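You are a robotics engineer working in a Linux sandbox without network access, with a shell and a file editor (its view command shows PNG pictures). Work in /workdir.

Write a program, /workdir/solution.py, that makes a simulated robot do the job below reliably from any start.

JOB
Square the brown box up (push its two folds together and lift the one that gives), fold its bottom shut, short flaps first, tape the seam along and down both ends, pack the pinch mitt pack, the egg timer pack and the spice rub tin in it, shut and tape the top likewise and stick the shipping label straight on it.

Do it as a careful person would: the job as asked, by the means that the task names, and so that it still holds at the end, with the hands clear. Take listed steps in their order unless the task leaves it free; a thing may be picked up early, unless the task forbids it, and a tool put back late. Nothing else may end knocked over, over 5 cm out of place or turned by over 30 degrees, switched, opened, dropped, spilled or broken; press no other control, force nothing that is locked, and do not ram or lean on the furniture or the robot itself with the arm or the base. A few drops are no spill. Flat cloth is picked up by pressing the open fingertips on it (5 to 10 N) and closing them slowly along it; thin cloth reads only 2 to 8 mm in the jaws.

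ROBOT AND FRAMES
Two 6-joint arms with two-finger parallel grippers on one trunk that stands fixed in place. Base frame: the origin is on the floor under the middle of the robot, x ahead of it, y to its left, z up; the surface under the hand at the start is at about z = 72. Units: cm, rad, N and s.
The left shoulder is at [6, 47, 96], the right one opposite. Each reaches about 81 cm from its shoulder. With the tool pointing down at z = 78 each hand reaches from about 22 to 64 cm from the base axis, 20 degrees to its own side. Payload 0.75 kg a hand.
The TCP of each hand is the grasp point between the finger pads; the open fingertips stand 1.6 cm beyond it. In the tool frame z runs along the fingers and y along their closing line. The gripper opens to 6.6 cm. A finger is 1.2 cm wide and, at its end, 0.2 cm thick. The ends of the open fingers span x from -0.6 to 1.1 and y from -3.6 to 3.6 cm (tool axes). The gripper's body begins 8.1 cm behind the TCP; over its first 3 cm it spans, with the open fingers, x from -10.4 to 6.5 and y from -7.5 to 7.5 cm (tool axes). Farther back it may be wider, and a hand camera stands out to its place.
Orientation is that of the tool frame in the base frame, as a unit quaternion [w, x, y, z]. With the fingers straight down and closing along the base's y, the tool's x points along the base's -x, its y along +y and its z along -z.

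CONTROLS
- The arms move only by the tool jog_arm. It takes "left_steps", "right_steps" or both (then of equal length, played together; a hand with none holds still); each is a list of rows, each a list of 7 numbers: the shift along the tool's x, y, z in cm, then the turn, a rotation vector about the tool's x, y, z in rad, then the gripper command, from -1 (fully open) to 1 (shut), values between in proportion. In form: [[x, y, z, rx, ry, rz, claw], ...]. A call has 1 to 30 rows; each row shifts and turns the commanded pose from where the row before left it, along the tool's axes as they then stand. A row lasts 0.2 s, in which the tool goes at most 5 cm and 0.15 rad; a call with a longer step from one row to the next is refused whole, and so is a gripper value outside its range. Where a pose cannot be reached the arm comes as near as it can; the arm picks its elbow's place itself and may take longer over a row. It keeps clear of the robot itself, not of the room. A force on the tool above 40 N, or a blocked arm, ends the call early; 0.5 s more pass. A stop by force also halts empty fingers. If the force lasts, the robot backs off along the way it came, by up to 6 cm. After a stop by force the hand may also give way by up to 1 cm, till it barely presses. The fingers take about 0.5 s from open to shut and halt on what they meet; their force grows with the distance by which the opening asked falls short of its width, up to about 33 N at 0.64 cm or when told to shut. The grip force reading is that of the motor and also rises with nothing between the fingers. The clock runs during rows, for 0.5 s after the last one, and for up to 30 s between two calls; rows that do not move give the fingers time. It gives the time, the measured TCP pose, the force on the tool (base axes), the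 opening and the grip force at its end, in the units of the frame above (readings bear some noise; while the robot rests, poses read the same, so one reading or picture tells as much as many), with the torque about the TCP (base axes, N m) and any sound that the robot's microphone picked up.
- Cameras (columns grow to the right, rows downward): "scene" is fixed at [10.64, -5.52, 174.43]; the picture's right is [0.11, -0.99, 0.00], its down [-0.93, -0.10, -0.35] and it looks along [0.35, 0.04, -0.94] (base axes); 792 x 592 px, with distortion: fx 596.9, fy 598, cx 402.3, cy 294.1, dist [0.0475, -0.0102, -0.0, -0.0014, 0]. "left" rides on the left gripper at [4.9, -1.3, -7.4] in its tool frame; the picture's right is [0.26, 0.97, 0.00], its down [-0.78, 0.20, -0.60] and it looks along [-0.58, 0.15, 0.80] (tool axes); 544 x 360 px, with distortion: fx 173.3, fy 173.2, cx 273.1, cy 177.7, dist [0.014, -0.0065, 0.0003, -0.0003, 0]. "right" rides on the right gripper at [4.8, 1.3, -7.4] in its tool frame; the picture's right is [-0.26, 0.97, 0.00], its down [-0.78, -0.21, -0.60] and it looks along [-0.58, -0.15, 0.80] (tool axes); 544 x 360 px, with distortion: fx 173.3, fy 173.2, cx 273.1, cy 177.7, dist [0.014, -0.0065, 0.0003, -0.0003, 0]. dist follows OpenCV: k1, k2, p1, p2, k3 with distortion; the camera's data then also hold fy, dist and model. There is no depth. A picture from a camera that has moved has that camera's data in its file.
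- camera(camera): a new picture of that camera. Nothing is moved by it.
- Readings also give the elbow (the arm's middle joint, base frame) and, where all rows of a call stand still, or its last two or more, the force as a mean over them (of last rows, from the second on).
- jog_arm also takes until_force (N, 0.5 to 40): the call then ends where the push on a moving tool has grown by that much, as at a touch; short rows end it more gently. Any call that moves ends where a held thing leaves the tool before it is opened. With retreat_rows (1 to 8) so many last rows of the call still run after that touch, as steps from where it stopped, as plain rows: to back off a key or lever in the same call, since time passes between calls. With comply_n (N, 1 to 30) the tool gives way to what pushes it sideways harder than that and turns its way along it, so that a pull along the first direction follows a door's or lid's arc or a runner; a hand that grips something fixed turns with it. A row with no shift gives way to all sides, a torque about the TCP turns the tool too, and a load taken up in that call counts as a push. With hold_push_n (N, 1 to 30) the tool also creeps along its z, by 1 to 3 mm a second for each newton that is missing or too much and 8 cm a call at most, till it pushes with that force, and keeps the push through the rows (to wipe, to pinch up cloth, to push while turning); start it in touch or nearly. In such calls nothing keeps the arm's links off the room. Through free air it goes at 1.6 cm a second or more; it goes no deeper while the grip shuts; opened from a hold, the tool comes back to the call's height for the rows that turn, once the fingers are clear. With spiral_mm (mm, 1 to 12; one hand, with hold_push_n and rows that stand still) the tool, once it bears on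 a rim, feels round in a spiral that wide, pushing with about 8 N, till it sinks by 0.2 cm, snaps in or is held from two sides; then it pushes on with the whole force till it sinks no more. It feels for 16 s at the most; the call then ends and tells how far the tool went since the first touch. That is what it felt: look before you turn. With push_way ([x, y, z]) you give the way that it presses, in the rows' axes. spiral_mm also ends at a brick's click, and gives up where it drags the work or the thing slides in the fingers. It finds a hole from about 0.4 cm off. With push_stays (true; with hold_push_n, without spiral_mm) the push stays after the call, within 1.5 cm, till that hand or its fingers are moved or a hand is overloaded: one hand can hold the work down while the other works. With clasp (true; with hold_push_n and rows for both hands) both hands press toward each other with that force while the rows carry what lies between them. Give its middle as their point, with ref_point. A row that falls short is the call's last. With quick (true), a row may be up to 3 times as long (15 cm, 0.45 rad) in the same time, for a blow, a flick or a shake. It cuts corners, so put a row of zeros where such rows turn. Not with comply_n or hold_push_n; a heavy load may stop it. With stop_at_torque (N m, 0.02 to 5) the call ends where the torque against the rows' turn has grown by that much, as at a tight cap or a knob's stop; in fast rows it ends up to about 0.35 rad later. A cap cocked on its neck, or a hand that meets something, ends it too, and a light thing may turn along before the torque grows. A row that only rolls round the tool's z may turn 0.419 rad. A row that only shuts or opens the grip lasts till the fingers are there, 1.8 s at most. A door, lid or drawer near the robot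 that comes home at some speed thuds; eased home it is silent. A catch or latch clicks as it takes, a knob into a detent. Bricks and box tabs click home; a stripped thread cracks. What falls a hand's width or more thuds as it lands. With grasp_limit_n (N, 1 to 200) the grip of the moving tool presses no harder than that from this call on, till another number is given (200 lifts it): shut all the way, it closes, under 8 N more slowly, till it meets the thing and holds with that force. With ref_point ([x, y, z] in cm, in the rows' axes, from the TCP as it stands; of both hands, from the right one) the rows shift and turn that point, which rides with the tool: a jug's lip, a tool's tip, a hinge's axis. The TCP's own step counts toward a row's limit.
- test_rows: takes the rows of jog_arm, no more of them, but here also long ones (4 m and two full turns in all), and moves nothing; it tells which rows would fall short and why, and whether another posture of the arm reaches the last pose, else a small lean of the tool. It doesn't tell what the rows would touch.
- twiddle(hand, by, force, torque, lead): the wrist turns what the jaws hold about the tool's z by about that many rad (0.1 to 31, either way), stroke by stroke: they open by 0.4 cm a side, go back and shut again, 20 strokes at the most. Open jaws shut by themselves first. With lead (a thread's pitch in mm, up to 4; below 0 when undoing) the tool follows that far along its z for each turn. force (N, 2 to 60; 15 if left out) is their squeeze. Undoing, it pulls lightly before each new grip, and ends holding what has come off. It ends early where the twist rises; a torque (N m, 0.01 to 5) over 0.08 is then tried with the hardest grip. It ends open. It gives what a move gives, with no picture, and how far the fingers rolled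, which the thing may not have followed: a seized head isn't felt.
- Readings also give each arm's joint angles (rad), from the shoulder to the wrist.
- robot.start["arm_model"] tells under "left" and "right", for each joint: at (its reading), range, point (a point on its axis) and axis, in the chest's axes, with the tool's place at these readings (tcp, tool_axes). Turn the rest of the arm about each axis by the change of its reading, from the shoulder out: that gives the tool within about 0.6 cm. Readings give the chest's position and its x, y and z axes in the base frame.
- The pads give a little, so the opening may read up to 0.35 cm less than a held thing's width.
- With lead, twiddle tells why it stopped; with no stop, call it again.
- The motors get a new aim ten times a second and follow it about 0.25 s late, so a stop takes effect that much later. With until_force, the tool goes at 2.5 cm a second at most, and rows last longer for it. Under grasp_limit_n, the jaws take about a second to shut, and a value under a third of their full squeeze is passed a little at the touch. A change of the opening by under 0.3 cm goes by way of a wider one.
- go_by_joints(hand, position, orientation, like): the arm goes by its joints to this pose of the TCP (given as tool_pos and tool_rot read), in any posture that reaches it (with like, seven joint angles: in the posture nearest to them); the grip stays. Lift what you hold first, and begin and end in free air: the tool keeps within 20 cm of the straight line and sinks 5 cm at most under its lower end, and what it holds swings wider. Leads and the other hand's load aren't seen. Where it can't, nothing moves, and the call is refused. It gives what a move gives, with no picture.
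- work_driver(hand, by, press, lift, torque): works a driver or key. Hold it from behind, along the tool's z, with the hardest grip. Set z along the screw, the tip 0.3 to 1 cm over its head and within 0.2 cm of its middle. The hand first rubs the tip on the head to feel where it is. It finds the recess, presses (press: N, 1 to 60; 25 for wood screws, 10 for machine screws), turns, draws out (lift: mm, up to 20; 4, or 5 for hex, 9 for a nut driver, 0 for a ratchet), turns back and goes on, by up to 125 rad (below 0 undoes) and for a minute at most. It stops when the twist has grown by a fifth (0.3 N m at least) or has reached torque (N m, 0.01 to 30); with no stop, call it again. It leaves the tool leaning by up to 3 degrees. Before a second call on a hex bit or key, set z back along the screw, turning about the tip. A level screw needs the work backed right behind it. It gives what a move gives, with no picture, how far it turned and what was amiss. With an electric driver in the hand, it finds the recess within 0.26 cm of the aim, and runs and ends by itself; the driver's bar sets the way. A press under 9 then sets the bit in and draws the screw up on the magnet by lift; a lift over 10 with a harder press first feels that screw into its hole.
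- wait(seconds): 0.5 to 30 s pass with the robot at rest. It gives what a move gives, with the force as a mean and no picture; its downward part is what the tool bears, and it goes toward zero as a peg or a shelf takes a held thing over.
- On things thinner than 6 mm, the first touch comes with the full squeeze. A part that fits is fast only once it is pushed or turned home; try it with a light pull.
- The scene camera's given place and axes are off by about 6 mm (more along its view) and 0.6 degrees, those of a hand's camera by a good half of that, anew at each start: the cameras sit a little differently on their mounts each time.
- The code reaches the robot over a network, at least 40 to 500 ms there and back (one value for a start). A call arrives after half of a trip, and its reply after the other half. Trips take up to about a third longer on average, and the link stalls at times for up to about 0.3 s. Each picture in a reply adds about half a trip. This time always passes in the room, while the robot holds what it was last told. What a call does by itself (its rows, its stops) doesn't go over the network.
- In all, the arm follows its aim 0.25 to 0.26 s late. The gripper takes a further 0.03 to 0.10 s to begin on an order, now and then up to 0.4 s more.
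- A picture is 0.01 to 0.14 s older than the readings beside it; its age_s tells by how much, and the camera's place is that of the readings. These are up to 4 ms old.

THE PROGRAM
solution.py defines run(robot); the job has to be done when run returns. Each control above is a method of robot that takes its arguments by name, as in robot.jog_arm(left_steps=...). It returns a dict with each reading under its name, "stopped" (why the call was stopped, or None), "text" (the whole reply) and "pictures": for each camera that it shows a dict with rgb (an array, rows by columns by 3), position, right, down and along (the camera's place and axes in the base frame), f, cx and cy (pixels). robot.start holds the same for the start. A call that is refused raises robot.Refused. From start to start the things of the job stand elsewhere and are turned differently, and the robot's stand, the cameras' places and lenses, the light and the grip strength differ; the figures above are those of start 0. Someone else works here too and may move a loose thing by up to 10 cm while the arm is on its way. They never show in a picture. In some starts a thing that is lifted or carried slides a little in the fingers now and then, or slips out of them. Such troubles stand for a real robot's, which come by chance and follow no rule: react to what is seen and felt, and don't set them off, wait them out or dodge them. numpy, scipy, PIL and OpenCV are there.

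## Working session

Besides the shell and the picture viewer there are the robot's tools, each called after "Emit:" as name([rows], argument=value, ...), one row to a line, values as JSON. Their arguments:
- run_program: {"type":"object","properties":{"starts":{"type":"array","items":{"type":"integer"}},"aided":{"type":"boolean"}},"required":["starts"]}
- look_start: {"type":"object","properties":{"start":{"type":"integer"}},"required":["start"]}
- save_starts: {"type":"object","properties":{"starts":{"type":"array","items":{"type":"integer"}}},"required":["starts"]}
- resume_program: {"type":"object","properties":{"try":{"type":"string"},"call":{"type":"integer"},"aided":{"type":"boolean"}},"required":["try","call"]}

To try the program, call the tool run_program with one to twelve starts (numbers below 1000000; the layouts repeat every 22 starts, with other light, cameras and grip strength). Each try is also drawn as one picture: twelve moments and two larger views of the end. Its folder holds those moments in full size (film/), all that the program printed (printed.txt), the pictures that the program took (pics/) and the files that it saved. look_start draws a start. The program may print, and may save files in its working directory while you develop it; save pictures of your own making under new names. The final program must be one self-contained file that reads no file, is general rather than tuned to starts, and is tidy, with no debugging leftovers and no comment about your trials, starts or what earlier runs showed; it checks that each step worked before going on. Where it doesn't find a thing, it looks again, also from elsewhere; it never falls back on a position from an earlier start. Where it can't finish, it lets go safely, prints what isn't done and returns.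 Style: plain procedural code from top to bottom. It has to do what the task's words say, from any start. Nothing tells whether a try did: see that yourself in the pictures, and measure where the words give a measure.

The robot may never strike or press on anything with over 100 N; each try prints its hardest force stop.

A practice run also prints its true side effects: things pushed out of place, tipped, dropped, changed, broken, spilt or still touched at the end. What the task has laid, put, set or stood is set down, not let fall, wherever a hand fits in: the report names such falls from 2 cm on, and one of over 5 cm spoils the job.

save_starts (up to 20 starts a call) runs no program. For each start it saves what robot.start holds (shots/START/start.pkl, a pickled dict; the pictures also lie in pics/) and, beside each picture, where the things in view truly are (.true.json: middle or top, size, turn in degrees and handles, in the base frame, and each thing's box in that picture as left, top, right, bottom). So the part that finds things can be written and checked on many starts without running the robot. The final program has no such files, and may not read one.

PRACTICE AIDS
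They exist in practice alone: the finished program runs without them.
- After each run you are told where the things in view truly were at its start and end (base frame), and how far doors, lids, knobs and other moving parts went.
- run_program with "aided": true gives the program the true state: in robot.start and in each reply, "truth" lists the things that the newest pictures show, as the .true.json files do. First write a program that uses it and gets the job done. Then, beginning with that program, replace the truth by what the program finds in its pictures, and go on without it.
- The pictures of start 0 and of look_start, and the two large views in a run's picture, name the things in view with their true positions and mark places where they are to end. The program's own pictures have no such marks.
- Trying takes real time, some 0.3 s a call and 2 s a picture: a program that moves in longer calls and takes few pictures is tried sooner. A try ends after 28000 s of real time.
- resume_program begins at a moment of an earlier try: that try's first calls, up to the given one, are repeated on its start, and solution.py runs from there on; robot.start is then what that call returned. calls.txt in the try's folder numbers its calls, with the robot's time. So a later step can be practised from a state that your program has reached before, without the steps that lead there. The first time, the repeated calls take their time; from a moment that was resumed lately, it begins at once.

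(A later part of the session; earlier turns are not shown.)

View /workdir/view/v.png

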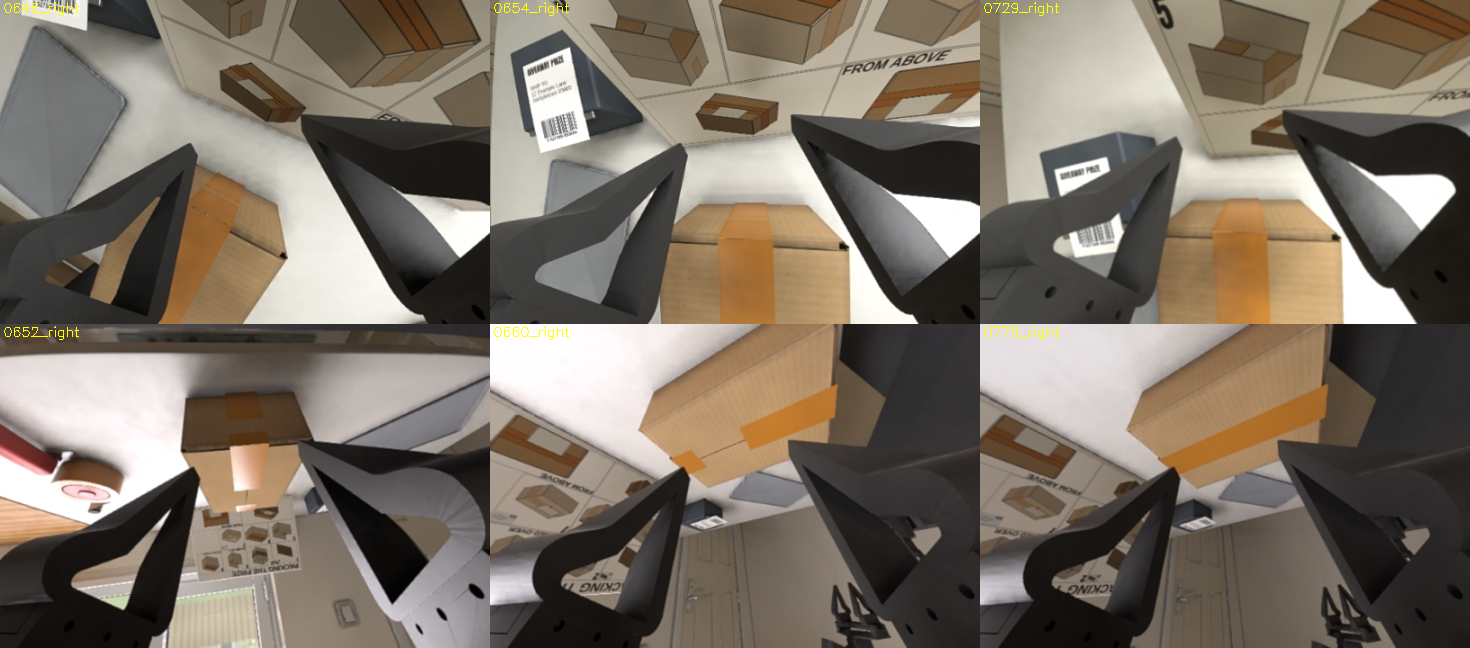

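```bash
cd /workdir && grep -n "def seam_is_taped" -B60 -A50 src/60_gun.py
```

```text
279-    q, astride, aside = pinning_ways(place, top)
280-    travel('left', q, 6.6)
281-    check_box_unmoved()
282-    settle('left')
283-    move(left=astride[1], step=0.7)
284-    press_down('left', astride[2], 20)
285-    draw((-15.7, start, 17), step=1)
286-    settle('right')
287-    S['heard'] = ''
288-    press_on_wall(-13.6, start, 17, 6.2)
289-    late = np.clip(nearness() + 12.9, 0, 1.5)
290-    lag = -0.8 - draw((-13.6, -0.8, 17, 6.2, 2))
291-    note('     stretch far end')
292-    if 'rip' not in S['heard']:
293-        raise Trouble('no tape came off the roll on the far end')
294-    corner = [(-13.4, 0.2 + lag, 17, 5, 2), (-12.9, 1.0 + lag, 17, 3.5, 2), (-12.3, 1.6 + lag, 17, 1.5, 2), (-11.5, 1.6 + lag, 17, 0.5)]
295-    for off[:] in late + V(0, 0.6, 1.2):
296-        draw(*corner)
297-        height, corner = draw((-11.5, 1.2, 17, 0.5, -10), rest=2), corner[-2:]
298-        if nearness() > -11.95 + late:
299-            break
300-    else:
301-        raise Trouble('the tape gun does not get round the far edge')
302-    off[1] += np.clip(height - 1.2, -1.5, 1.2)
303-    draw((-11.5, 1.2, 17, 0.5, -10), (-2, 1.2, 17, 0.5, -10))
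304-    off[0] = 0
305-    move(left=aside[:-1], grips={'left': 3.0}, step=2)
306-    settle('left')
307-    press_down('left', aside[-1], 21)
308-    off[1] += np.clip(draw((7, 1.2, 23, 0.5, -10)) - 1.2, -0.6, 0.6)
309-    draw((10.5, 1.2, 25, 0.5, -10), (11.3, 1.2, 30, 0.5, -7))
310-    note('     stretch seam')
311-    draw((12.8, 0.9, 40, 0, -3), (14, -0.3, 53), rest=0)
312-    while draw((14.4, -1.5, 55), rest=2) > -0.7:
313-        off[0] += 0.7
314-        if off[0] > 3:
315-            raise Trouble('the tape gun does not get round the near edge')
316-    press_on_wall(13.6, -1.5, 55, -6.2)
317-    draw((13.6, -5.5, END_LEANS[S['stance']], -6.2, -1))
318-    note('     stretch near end')
319-    draw((13.6, -5.5, 34, -3))
320-    draw((17, -5, 30), (18, 5, 20), step=1)
321-    move(left=shifted(aim('left'), across * 8 + UP * 10), step=2)
322-
323-
324-def tape_contrast(cam, top):
325-    """How well the tape stands out from the card beside it, at points down both ends and along the seam."""
326-    place = refined([cam], box_shape(S['stance']), CARD, S['box'], (0.3, 0.3, 0.02, 0.02, 0.01, 0.01, 0.01, 0.01))[0]
327-    middle, along, across = box_axes(place)
328-    ends = [(out * LONG - UP * down, out) for out in (-along, along) for down in np.arange(1.2, 4.9, 0.3)]
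329-    line, normals = np.swapaxes(ends + [(along * out, UP) for out in range(-11, 12)], 0, 1)
330-    line = line + middle + UP * top
331-    pixels = project(cam, line[:, None] + across * V(-1.1, -0.7, 0.7, 1.1, -4.4, -3.8, 3.8, 4.4)[:, None])
332-    colour = np.log(sample(cam['soft'], pixels) + 8)
333-    seen = (sample(cam['free'], pixels).min(1) > 0.5) & (((cam['position'] - line) * normals).sum(1) > 3)
334-    differs = np.linalg.norm(colour[:, :4].mean(1) - colour[:, 4:].mean(1), axis=1) * seen
335-    note('   tape', H['n'], (place - S['box'])[:3], *[' '.join('%d' % (100 * x) for x in part[::2]) + ' |' for part in np.split(differs, [13, 26])])
336-    return differs
337-
338-
339:def seam_is_taped(top):
340-    """Tells whether the flaps stay shut and the tape shows along the seam and down both ends."""
341-    if find_box(*[(box_numbers(S['box'], 90, long), S['stance']) for long in (90, 50)]):
342-        return False
343-    middle, along, _ = box_axes(S['box'])
344-    shows = 0
345-    for near, distance, heading, rise, side in ((LONG, 11, 195, 48, -1), (-20, 4, 220, 80, 1), (2, 16, 200, 70, -1),
346-                                                (LONG, 11, 230, 45, -1), (0, 16, 260, 55, -1), (-21, 5, 190, 70, 1)):
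347-        cam = watch('right', middle - along * near + UP * top, distance, np.degrees(S['box'][2]) + heading, (rise, rise + 10), [side])
348-        shows = np.maximum(shows, tape_contrast(cam, top))
349-        if shows.min() > 0.16:
350-            return True
351-    return False
352-
353-
354-def tape_seam():
355-    top = RIMS[S['stance']] + 0.12
356-    if S['goes']:
357-        taped = seam_is_taped(top)
358-        succeeds(fetch_gun)
359-        if taped:
360-            return
361-    bring_box(taping_place(RIMS[S['stance']]), 2.5, 6)
362-    take_gun()
363-    deepen_grip()
364-    line_gun_up(top)
365-    draw_tape(S['box'][:3], top)
366-    th('taped')
367-    lay_gun()
368-    if not seam_is_taped(top):
369-        raise Trouble('the tape has not stuck all the way')
```

```bash
cd /workdir && cat dev/t110.py; grep -n "TC\[" -B3 -A8 dev/dry.py; wc -l src/*.py; diff -r src dev/src_111 | head -150
```

```text
exec(open('/workdir/dev/dry.py').read())
import io, contextlib
for st in map(int, sys.argv[1:]):
    with contextlib.redirect_stdout(io.StringIO()): dry_all(st, last=1)
    out=[]
    for stance in RIMS:
        S['stance']=stance; S['box']=box_numbers(V(38,-14,0))
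        pl=taping_place(RIMS[stance])+V(1,0,0.03)
        note_box(box_numbers(pl,90,90),stance)
        middle,along,across=box_axes(pl); top=RIMS[stance]
        for near,distance,heading,rise in ((-20,4,210,80),(-21,5,210,70),(-22,6,210,65),(-23,6,220,75)):
            target=middle-along*near+UP*top
            def way(style):
                swing, rise, side = style
                back = rz(np.radians(heading+np.degrees(pl[2]) + swing))[:, 0]
                z = leaning(-back, 90 - rise)
                return [(target - z * distance, frame(z, side * np.cross(UP, back)) @ ry(0.27))]
            sc,style,q=best_option('right',way,itertools.product((0, 25, -25, 50, -50, 90, -90, 180),(rise,rise+10),[1]),(),6.6)
            p,R=way(style)[0]; cam=p+R@V(4.8,1.3,-7.4)-middle-UP*top
            out.append('%.1f%+d(%.0f,%.0f,%.0f)'%(sc,style[0],cam@along-LONG,cam@across,cam[2]))
        out.append('|')
    print(st,pl[:2],*out)
38-def label_askew(): return 0.0
39-TC=[0]
40-def tape_contrast(cam,top):
41:    TC[0]+=1; p,R=aim('right'); SC.append('V(%.0f,%.0f,%.0f x%.0f z%.0f)'%(*p,np.degrees(np.arctan2(R[1,0],R[0,0])),np.degrees(np.arccos(-R[2,2])))) if len(sys.argv)<4 else 0
42:    return V(1.0*(TC[0]%6==0))
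43-_begin=begin
44-exec(open('/workdir/src/90_run.py').read())
45-def calibrate(v,p): return p
46-def dry(st=0):
47-    global CUR; CUR=LAY[st]
48-    r=fake(st); r.start.setdefault('right_wrist_torque',[0,0,0]); r.wait=lambda **k: None; r.Refused=KeyboardInterrupt; S['goes']=0
49-def dry_all(st,first=0,last=99):
50-    dry(st); out=[]; t=time.time()
   154 src/10_geo.py
   250 src/20_move.py
   162 src/25_plan.py
   321 src/30_see.py
   185 src/35_things.py
    77 src/37_boxsee.py
    83 src/40_flat.py
    60 src/45_survey.py
   249 src/50_square.py
   309 src/55_box.py
   369 src/60_gun.py
   161 src/65_pack.py
   114 src/70_label.py
    83 src/90_run.py
  2577 total
diff -r src/30_see.py dev/src_111/30_see.py
108,111c108
<     q, other = best_option(hand, way, styles, (), 6.6)[2], HANDS[hand == 'left']
<     if q is not None and S['grip'][other] > 0 and clearance(arm_cloud(hand, q, 6.6), other_arm(hand)) < 3:
<         park(other)
<     travel(hand, q, 6.6)
---
>     travel(hand, best_option(hand, way, styles, (), 6.6)[2], 6.6)
diff -r src/55_box.py dev/src_111/55_box.py
292,299d291
< def fold_short_top_flaps():
<     """Turns the box on the same way round as before, which brings the flap for the label to the left hand's side."""
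<     if S['box'][2] > -np.pi / 4:
<         S['box'][2] -= np.pi
<         bring_box(short_flap_place(RIMS['upright']), 1.5, 5)
<     fold_short_flaps()
< 
< 
diff -r src/60_gun.py dev/src_111/60_gun.py
325c325
<     """How well the tape stands out from the card beside it, at points down both ends and along the seam."""
---
>     """How well the tape stands out from the card beside it, at points down the near wall and along the seam."""
328,329c328,329
<     ends = [(out * LONG - UP * down, out) for out in (-along, along) for down in np.arange(1.2, 4.9, 0.3)]
<     line, normals = np.swapaxes(ends + [(along * out, UP) for out in range(-11, 12)], 0, 1)
---
>     stretches = [(-along * LONG - UP * down, -along) for down in np.arange(1.2, 4.9, 0.3)]
>     line, normals = np.swapaxes(stretches + [(along * out, UP) for out in range(-11, 12)], 0, 1)
335c335
<     note('   tape', H['n'], (place - S['box'])[:3], *[' '.join('%d' % (100 * x) for x in part[::2]) + ' |' for part in np.split(differs, [13, 26])])
---
>     note('   tape', H['n'], (place - S['box'])[:3], *[' '.join('%d' % (100 * x) for x in part[::2]) + ' |' for part in np.split(differs, [13])])
340c340
<     """Tells whether the flaps stay shut and the tape shows along the seam and down both ends."""
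---
>     """Tells whether the flaps stay shut and the tape shows along the seam and down the near end."""
345,347c345,346
<     for near, distance, heading, rise, side in ((LONG, 11, 195, 48, -1), (-20, 4, 220, 80, 1), (2, 16, 200, 70, -1),
<                                                 (LONG, 11, 230, 45, -1), (0, 16, 260, 55, -1), (-21, 5, 190, 70, 1)):
<         cam = watch('right', middle - along * near + UP * top, distance, np.degrees(S['box'][2]) + heading, (rise, rise + 10), [side])
---
>     for near, distance, heading, rise in ((LONG, 11, 195, 48), (2, 16, 200, 70), (LONG, 11, 230, 45), (0, 16, 260, 55)):
>         cam = watch('right', middle - along * near + UP * top, distance, np.degrees(S['box'][2]) + heading, (rise, rise + 10), [-1])
diff -r src/70_label.py dev/src_111/70_label.py
18,19c18,19
< def label_spot():
<     """Where the middle of the label goes, on the left flap."""
---
> def label_spot(side):
>     """The middle of the label on the right (-1) or the left (1) flap."""
21c21
<     return middle + across * 3.8 + UP * (RIMS['upright'] + 0.1)
---
>     return middle + across * side * 3.7 + UP * (RIMS['upright'] + 0.1)
24c24
< def laying_way(style, askew=0.0):
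---
> def laying_way(side, style, askew=0.0):
27c27
<     return [label_grasp(label_spot() + along * (5.7 - np.sqrt(10.1 ** 2 - h * h)) + UP * h, S['box'][2] - askew, style)
---
>     return [label_grasp(label_spot(side) + along * (5.7 - np.sqrt(10.1 ** 2 - h * h)) + UP * h, S['box'][2] - askew, style)
38c38
< def label_askew():
---
> def label_askew(side):
44c44
<         cams = [watch('right', label_spot() + UP * 3, 20, heading)]
---
>         cams = [watch('right', label_spot(side) + UP * 3, 20, heading)]
62c62
<     style, q = choose('left', lambda style: peeling_way(place, style) + laying_way(style), styles, ['label', 'box'], 2.6)
---
>     style, q = choose('left', lambda style: peeling_way(place, style) + laying_way(0, style), styles, ['label', 'box'], 2.6)
72c72,73
<     move(left=laying_way(style)[0], step=2)
---
>     side = -1 if ease('left', laying_way(-1, style))[0] > 0.3 else 1
>     move(left=laying_way(side, style)[0], step=2)
74c75
<     S['laying'] = style, label_askew()
---
>     S['laying'] = side, style, label_askew(side)
83c84
<     spot, (_, along, across) = label_spot(), box_axes(S['box'])
---
>     spot, (_, along, across) = label_spot(S['laying'][0]), box_axes(S['box'])
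diff -r src/90_run.py dev/src_111/90_run.py
18c18
<          ('fold the short top flaps', fold_short_top_flaps),
---
>          ('fold the short top flaps', fold_short_flaps),
```

```bash
cd /workdir && for d in runs/112_*; do echo $d; grep "   tape " $d/log.txt | cut -c1-200; done
```

```text
runs/112_start135
   tape 287 [-0.08 -0.09 -0.  ] 80 77 75 73 73 74 75 | 0 0 0 0 0 0 0 | 33 39 50 61 68 71 73 76 78 81 80 77 |
   tape 289 [-0.18 -0.03 -0.  ] 0 0 0 0 0 0 0 | 0 0 0 0 0 0 47 | 0 0 0 0 0 0 0 0 0 0 0 0 |
   tape 291 [-0.03 -0.09 -0.  ] 0 0 0 0 0 0 0 | 0 0 0 0 0 0 0 | 70 69 60 52 36 15 16 27 29 26 24 22 |
   tape 293 [-0.03 -0.07 -0.01] 69 66 67 63 63 65 65 | 0 0 0 0 0 0 0 | 72 68 64 0 0 0 0 0 0 0 0 0 |
   tape 295 [-0.1  -0.03 -0.  ] 0 0 0 0 0 0 0 | 0 0 0 0 0 0 0 | 0 0 0 78 77 78 79 78 76 76 76 0 |
   tape 297 [-0.22 -0.04 -0.  ] 0 0 0 0 0 0 0 | 47 44 41 40 38 39 43 | 0 0 0 0 0 0 0 0 0 56 58 67 |
   tape 652 [-0.21 -0.14 -0.01] 63 61 5 5 6 5 42 | 0 0 0 0 0 0 0 | 22 34 42 53 64 68 4 1 0 2 61 48 |
   tape 654 [-0.03  0.01 -0.  ] 0 0 0 0 0 0 0 | 0 0 0 0 0 0 0 | 0 0 0 0 0 0 0 0 0 0 0 0 |
   tape 656 [-0.05 -0.14 -0.  ] 0 0 0 0 0 0 0 | 0 0 0 0 0 0 0 | 73 69 63 51 31 12 1 1 1 0 24 22 |
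   tape 658 [-0.16 -0.15 -0.  ] 55 55 8 9 10 8 20 | 0 0 0 0 0 0 0 | 74 68 66 0 0 0 0 0 0 0 0 0 |
   tape 660 [-0.13 -0.12 -0.  ] 0 0 0 0 0 0 0 | 0 0 0 0 0 0 0 | 0 0 0 80 79 82 3 3 1 3 76 0 |
   tape 662 [-0.21 -0.1   0.  ] 0 0 0 0 0 0 0 | 40 37 35 33 31 29 28 | 0 0 0 0 0 0 0 0 0 6 58 61 |
   tape 677 [-0.18 -0.16 -0.01] 64 60 4 7 6 4 43 | 0 0 0 0 0 0 0 | 26 36 44 56 66 69 4 1 1 3 61 56 |
   tape 679 [-0.03  0.01 -0.  ] 0 0 0 0 0 0 0 | 0 0 0 0 0 0 0 | 0 0 0 0 0 0 0 0 0 0 0 0 |
   tape 681 [-0.04 -0.13  0.  ] 0 0 0 0 0 0 0 | 0 0 0 0 0 0 0 | 72 67 60 49 27 11 1 2 0 0 26 23 |
   tape 683 [-0.14 -0.15 -0.  ] 57 58 10 10 10 8 16 | 0 0 0 0 0 0 0 | 73 67 66 0 0 0 0 0 0 0 0 0 |
   tape 685 [-0.02 -0.11  0.  ] 0 0 0 0 0 0 0 | 0 0 0 0 0 0 0 | 0 0 0 80 78 81 4 3 1 2 76 0 |
   tape 687 [-0.21 -0.1   0.  ] 0 0 0 0 0 0 0 | 39 36 34 33 30 27 26 | 0 0 0 0 0 0 0 0 0 7 60 63 |
   tape 771 [-0.21 -0.15 -0.01] 62 61 63 63 61 55 53 | 0 0 0 0 0 0 0 | 23 34 43 53 64 68 71 67 64 55 50 50 |
   tape 773 [-0.02  0.03 -0.  ] 0 0 0 0 0 0 0 | 0 0 0 0 0 0 0 | 0 0 0 0 0 0 0 0 0 0 0 0 |
   tape 775 [-0.05 -0.14  0.  ] 0 0 0 0 0 0 0 | 0 0 0 0 0 0 0 | 74 69 63 51 30 12 19 25 23 20 24 21 |
   tape 777 [-0.16 -0.13 -0.01] 57 50 46 44 43 39 36 | 0 0 0 0 0 0 0 | 73 68 66 0 0 0 0 0 0 0 0 0 |
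   tape 779 [-0.06 -0.08 -0.  ] 0 0 0 0 0 0 0 | 0 0 0 0 0 0 0 | 0 0 0 82 79 82 80 78 79 78 77 0 |
   tape 781 [-0.18 -0.11  0.01] 0 0 0 0 0 0 0 | 40 37 35 33 30 28 27 | 0 0 0 0 0 0 0 0 0 56 63 62 |
runs/112_start141
   tape 287 [-0.11  0.   -0.  ] 83 79 78 74 75 72 75 | 0 0 0 0 0 0 0 | 14 16 20 28 35 38 40 45 47 50 49 52 |
   tape 289 [-0.08 -0.1   0.  ] 0 0 0 0 0 0 0 | 0 0 0 0 0 0 0 | 0 0 0 0 0 0 0 0 0 0 0 0 |
   tape 291 [-0.11 -0.04  0.01] 0 0 0 0 0 0 0 | 0 0 0 0 0 0 0 | 72 70 61 54 38 19 11 16 15 14 12 14 |
   tape 293 [-0.04  0.04 -0.01] 68 67 63 62 64 67 68 | 0 0 0 0 0 0 0 | 71 68 66 0 0 0 0 0 0 0 0 0 |
   tape 295 [-0.08 -0.01 -0.01] 0 0 0 0 0 0 0 | 0 0 0 0 0 0 0 | 0 0 0 0 77 77 78 77 77 77 76 0 |
   tape 297 [-0.07 -0.12 -0.  ] 0 0 0 0 0 0 0 | 47 43 40 38 35 34 38 | 0 0 0 0 0 0 0 0 57 53 58 73 |
   tape 654 [-0.26  0.03 -0.01] 61 58 56 54 53 50 49 | 0 0 0 0 0 0 0 | 26 21 20 18 18 20 23 25 32 36 39 42 |
   tape 656 [ 0.06 -0.01  0.  ] 0 0 0 0 0 0 0 | 0 0 0 0 0 0 0 | 0 0 0 0 0 0 0 0 0 0 0 0 |
   tape 658 [-0.09 -0.06  0.  ] 0 0 0 0 0 0 0 | 0 0 0 0 0 0 0 | 74 71 65 57 41 29 19 16 17 22 24 32 |
   tape 660 [-0.15 -0.02 -0.  ] 50 45 41 37 32 28 23 | 0 0 0 0 0 0 0 | 72 69 68 0 0 0 0 0 0 0 0 0 |
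   tape 662 [-0.06 -0.07  0.01] 0 0 0 0 0 0 0 | 0 0 0 0 0 0 0 | 0 0 0 0 78 81 77 77 79 77 79 0 |
   tape 664 [-0.06 -0.12 -0.01] 0 0 0 0 0 0 0 | 37 34 30 28 25 23 22 | 0 0 0 0 0 0 0 0 54 57 55 69 |
runs/112_start145
   tape 286 [-0.23  0.03 -0.01] 80 77 74 71 67 68 69 | 0 0 0 0 0 0 0 | 14 12 17 25 31 33 36 41 45 46 44 47 |
   tape 288 [-0.26  0.12  0.  ] 0 0 0 0 0 0 0 | 0 0 0 0 0 0 0 | 0 0 0 0 0 0 0 0 0 0 0 0 |
   tape 290 [-0.1   0.06 -0.01] 0 0 0 0 0 0 0 | 0 0 0 0 0 0 0 | 69 70 63 54 42 22 11 13 15 13 14 16 |
   tape 292 [-0.18 -0.02 -0.01] 63 65 63 60 61 62 65 | 0 0 0 0 0 0 0 | 69 67 63 0 0 0 0 0 0 0 0 0 |
   tape 294 [-0.17  0.14 -0.01] 0 0 0 0 0 0 0 | 0 0 0 0 0 0 0 | 0 0 0 0 76 77 79 76 77 78 74 0 |
   tape 296 [-0.34  0.18  0.  ] 0 0 0 0 0 0 0 | 51 46 43 41 39 42 45 | 0 0 0 0 0 0 0 0 0 46 42 60 |
   tape 644 [-0.29 -0.13 -0.01] 61 58 56 55 53 49 49 | 0 0 0 0 0 0 0 | 25 22 19 19 20 23 27 31 36 41 48 56 |
   tape 646 [-0.1   0.07  0.  ] 0 0 0 0 0 0 0 | 0 0 0 0 0 0 0 | 0 0 0 0 0 0 0 0 0 0 0 0 |
   tape 648 [-0.11 -0.05 -0.  ] 0 0 0 0 0 0 0 | 0 0 0 0 0 0 0 | 72 69 64 56 39 26 17 14 15 20 20 26 |
   tape 650 [-0.22 -0.14 -0.01] 65 63 55 52 48 45 38 | 0 0 0 0 0 0 0 | 73 71 67 0 0 0 0 0 0 0 0 0 |
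   tape 652 [-0.08 -0.06 -0.  ] 0 0 0 0 0 0 0 | 0 0 0 0 0 0 0 | 0 0 0 78 77 79 77 78 77 77 75 0 |
   tape 654 [-0.24 -0.02  0.01] 0 0 0 0 0 0 0 | 38 33 32 33 21 17 24 | 0 0 0 0 0 0 0 0 0 52 49 57 |
   tape 669 [-0.28 -0.14 -0.01] 60 59 57 53 51 49 48 | 0 0 0 0 0 0 0 | 22 21 17 16 17 19 23 30 33 38 48 59 |
   tape 671 [-0.1   0.07 -0.  ] 0 0 0 0 0 0 0 | 0 0 0 0 0 0 0 | 0 0 0 0 0 0 0 0 0 0 0 0 |
   tape 673 [-0.12 -0.05 -0.  ] 0 0 0 0 0 0 0 | 0 0 0 0 0 0 0 | 74 69 65 57 41 28 16 14 14 19 20 26 |
   tape 675 [-0.21 -0.12 -0.01] 61 59 54 49 46 42 37 | 0 0 0 0 0 0 0 | 74 71 67 0 0 0 0 0 0 0 0 0 |
   tape 677 [-0.06 -0.05 -0.  ] 0 0 0 0 0 0 0 | 0 0 0 0 0 0 0 | 0 0 0 78 77 78 76 75 77 76 75 0 |
   tape 679 [-0.26  0.02  0.  ] 0 0 0 0 0 0 0 | 40 35 34 35 24 17 26 | 0 0 0 0 0 0 0 0 0 53 51 56 |
   tape 764 [-0.29 -0.14 -0.01] 59 57 54 52 50 48 49 | 0 0 0 0 0 0 0 | 20 18 16 15 16 18 22 29 34 41 49 59 |
   tape 766 [-0.1   0.05 -0.  ] 0 0 0 0 0 0 0 | 0 0 0 0 0 0 0 | 0 0 0 0 0 0 0 0 0 0 0 0 |
   tape 768 [-0.1  -0.08 -0.  ] 0 0 0 0 0 0 0 | 0 0 0 0 0 0 0 | 72 69 64 56 39 27 16 15 15 20 21 27 |
   tape 770 [-0.22 -0.15 -0.  ] 61 59 53 49 47 43 39 | 0 0 0 0 0 0 0 | 72 69 66 0 0 0 0 0 0 0 0 0 |
   tape 772 [-0.06 -0.07 -0.  ] 0 0 0 0 0 0 0 | 0 0 0 0 0 0 0 | 0 0 0 79 77 79 77 76 77 77 76 0 |
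   tape 774 [-0.25 -0.02  0.01] 0 0 0 0 0 0 0 | 38 34 33 33 21 19 24 | 0 0 0 0 0 0 0 0 0 53 51 61 |
   tape 789 [-0.28 -0.13 -0.01] 63 59 57 53 50 48 50 | 0 0 0 0 0 0 0 | 28 26 23 21 22 25 28 33 38 42 48 56 |
   tape 791 [-0.11  0.07 -0.  ] 0 0 0 0 0 0 0 | 0 0 0 0 0 0 0 | 0 0 0 0 0 0 0 0 0 0 0 0 |
   tape 793 [ 0.03 -0.03 -0.01] 0 0 0 0 0 0 0 | 0 0 0 0 0 0 0 | 72 71 63 57 41 27 19 15 17 20 21 29 |
   tape 795 [-0.22 -0.13 -0.  ] 64 65 56 52 47 44 37 | 0 0 0 0 0 0 0 | 72 72 66 0 0 0 0 0 0 0 0 0 |
   tape 797 [-0.1  -0.06 -0.  ] 0 0 0 0 0 0 0 | 0 0 0 0 0 0 0 | 0 0 0 79 77 79 78 77 77 77 75 0 |
   tape 799 [-0.27  0.02 -0.  ] 0 0 0 0 0 0 0 | 41 36 36 37 23 19 28 | 0 0 0 0 0 0 0 0 0 50 51 55 |
   tape 885 [-0.27 -0.12 -0.01] 62 59 55 53 51 52 48 | 0 0 0 0 0 0 0 | 23 21 19 18 18 22 27 31 37 42 50 57 |
   tape 887 [-0.09  0.08 -0.  ] 0 0 0 0 0 0 0 | 0 0 0 0 0 0 0 | 0 0 0 0 0 0 0 0 0 0 0 0 |
   tape 889 [-0.1  -0.07 -0.  ] 0 0 0 0 0 0 0 | 0 0 0 0 0 0 0 | 73 70 64 57 42 28 17 14 15 19 20 26 |
   tape 891 [-0.21 -0.12 -0.  ] 61 60 55 50 47 41 38 | 0 0 0 0 0 0 0 | 74 71 67 0 0 0 0 0 0 0 0 0 |
   tape 893 [-0.1  -0.08 -0.  ] 0 0 0 0 0 0 0 | 0 0 0 0 0 0 0 | 0 0 0 78 76 80 76 77 78 75 76 0 |
   tape 895 [-0.26  0.01  0.  ] 0 0 0 0 0 0 0 | 40 36 34 35 24 19 26 | 0 0 0 0 0 0 0 0 0 55 55 61 |
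runs/112_start147
   tape 287 [-0.12 -0.05 -0.01] 84 85 82 78 81 78 78 | 0 0 0 0 0 0 0 | 15 14 21 30 36 41 47 53 58 59 56 61 |
   tape 289 [-0.24  0.15  0.  ] 0 0 0 0 0 0 0 | 0 0 0 0 0 0 0 | 0 0 0 0 0 0 0 0 0 0 0 0 |
   tape 291 [-0.15  0.   -0.  ] 0 0 0 0 0 0 0 | 0 0 0 0 0 0 0 | 72 71 62 53 39 19 11 16 16 13 13 13 |
   tape 293 [-0.06  0.   -0.01] 70 71 69 65 68 69 67 | 0 0 0 0 0 0 0 | 74 72 67 0 0 0 0 0 0 0 0 0 |
   tape 295 [-0.1   0.08 -0.  ] 0 0 0 0 0 0 0 | 0 0 0 0 0 0 0 | 0 0 0 79 78 77 81 79 78 77 76 0 |
   tape 297 [-0.2  0.1  0. ] 0 0 0 0 0 0 0 | 49 45 42 40 38 40 45 | 0 0 0 0 0 0 0 0 0 46 51 65 |
   tape 699 [-0.22 -0.1  -0.  ] 64 62 61 55 55 52 50 | 0 0 0 0 0 0 0 | 12 13 16 21 28 26 24 20 14 11 20 43 |
   tape 701 [-0.04  0.12 -0.  ] 0 0 0 0 0 0 0 | 0 0 0 0 0 0 0 | 0 0 0 0 0 0 0 0 0 0 0 0 |
   tape 703 [-0.07 -0.11  0.  ] 0 0 0 0 0 0 0 | 0 0 0 0 0 0 0 | 74 69 63 55 35 17 12 16 12 11 12 14 |
   tape 705 [-0.08 -0.08 -0.  ] 42 38 33 30 26 21 18 | 0 0 0 0 0 0 0 | 74 71 69 0 0 0 0 0 0 0 0 0 |
   tape 707 [-0.05 -0.04  0.  ] 0 0 0 0 0 0 0 | 0 0 0 0 0 0 0 | 0 0 0 82 80 83 78 80 80 78 78 0 |
   tape 709 [-0.11  0.01  0.  ] 0 0 0 0 0 0 0 | 40 37 34 32 29 28 27 | 0 0 0 0 0 0 0 0 0 50 47 52 |
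runs/112_start149
   tape 289 [ 0.02 -0.08 -0.  ] 88 83 79 77 76 75 75 | 0 0 0 0 0 0 0 | 32 45 56 66 74 79 82 88 92 95 94 93 |
   tape 291 [-0.11 -0.09 -0.  ] 0 0 0 0 0 0 0 | 0 0 0 0 0 0 0 | 0 0 0 0 0 0 0 0 0 0 0 0 |
   tape 293 [ 0.02 -0.09 -0.  ] 0 0 0 0 0 0 0 | 0 0 0 0 0 0 0 | 72 68 61 51 30 12 21 32 29 30 27 28 |
   tape 295 [ 0.06  0.02 -0.  ] 75 67 64 65 67 66 67 | 0 0 0 0 0 0 0 | 71 66 62 0 0 0 0 0 0 0 0 0 |
   tape 297 [ 0.    0.04 -0.01] 0 0 0 0 0 0 0 | 0 0 0 0 0 0 0 | 0 0 0 82 77 79 78 76 78 75 75 0 |
   tape 299 [-0.08 -0.06  0.  ] 0 0 0 0 0 0 0 | 49 45 40 38 37 36 39 | 0 0 0 0 0 0 0 0 0 50 54 63 |
   tape 666 [-0.08 -0.18 -0.01] 65 62 61 60 59 56 53 | 0 0 0 0 0 0 0 | 20 29 35 41 46 45 41 35 28 20 12 35 |
   tape 668 [-0.09 -0.19 -0.01] 0 0 0 0 0 0 0 | 0 0 0 0 0 0 0 | 0 0 0 0 0 0 0 0 0 0 0 0 |
   tape 670 [ 0.08 -0.2  -0.  ] 0 0 0 0 0 0 0 | 0 0 0 0 0 0 0 | 73 67 61 48 26 11 18 21 16 15 16 14 |
   tape 672 [-0.03 -0.14 -0.  ] 53 47 47 43 38 34 28 | 0 0 0 0 0 0 0 | 70 66 67 0 0 0 0 0 0 0 0 0 |
   tape 674 [-0.1  -0.23  0.  ] 0 0 0 0 0 0 0 | 0 0 0 0 0 0 0 | 0 0 0 81 82 79 77 80 78 77 76 0 |
   tape 676 [-0.05 -0.19 -0.01] 0 0 0 0 0 0 0 | 38 34 31 29 27 25 24 | 0 0 0 0 0 0 0 0 0 56 58 69 |
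runs/112_start152
   tape 357 [-0.1   0.01 -0.  ] 47 47 46 42 39 37 34 | 0 0 0 0 0 0 0 | 28 25 25 21 20 20 22 23 28 30 34 38 |
   tape 359 [-0.04 -0.05 -0.  ] 0 0 0 0 0 0 0 | 0 0 0 0 0 0 0 | 0 0 0 0 0 0 0 0 0 0 0 0 |
   tape 361 [-0.02  0.03  0.  ] 0 0 0 0 0 0 0 | 0 0 0 0 0 0 0 | 74 70 62 54 41 27 25 22 25 28 33 38 |
   tape 363 [-0.02 -0.   -0.  ] 40 41 41 41 42 43 42 | 0 0 0 0 0 0 0 | 73 72 69 0 0 0 0 0 0 0 0 0 |
   tape 365 [-0.05 -0.04 -0.01] 0 0 0 0 0 0 0 | 0 0 0 0 0 0 0 | 0 0 0 79 77 79 82 78 78 75 76 0 |
   tape 367 [-0.16 -0.09 -0.  ] 0 0 0 0 0 0 0 | 54 49 45 41 38 37 39 | 0 0 0 0 0 0 0 0 55 51 52 71 |
   tape 719 [-0.26 -0.    0.  ] 21 24 26 28 30 31 33 | 0 0 0 0 0 0 0 | 26 25 25 27 29 34 40 44 48 53 59 51 |
   tape 721 [ 0.09 -0.01 -0.  ] 0 0 0 0 0 0 0 | 0 0 0 0 0 0 0 | 0 0 0 0 0 0 0 0 0 0 0 0 |
   tape 723 [-0.01 -0.04  0.01] 0 0 0 0 0 0 0 | 0 0 0 0 0 0 0 | 74 67 60 50 31 22 18 18 25 27 28 39 |
   tape 725 [-0.12 -0.11  0.  ] 20 21 23 23 23 23 22 | 0 0 0 0 0 0 0 | 73 70 68 0 0 0 0 0 0 0 0 0 |
   tape 727 [-0.07 -0.18  0.01] 0 0 0 0 0 0 0 | 0 0 0 0 0 0 0 | 0 0 0 78 79 80 78 78 76 75 76 0 |
   tape 729 [-0.13 -0.11 -0.  ] 0 0 0 0 0 0 0 | 43 35 30 27 23 20 18 | 0 0 0 0 0 0 0 0 51 50 52 71 |
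```

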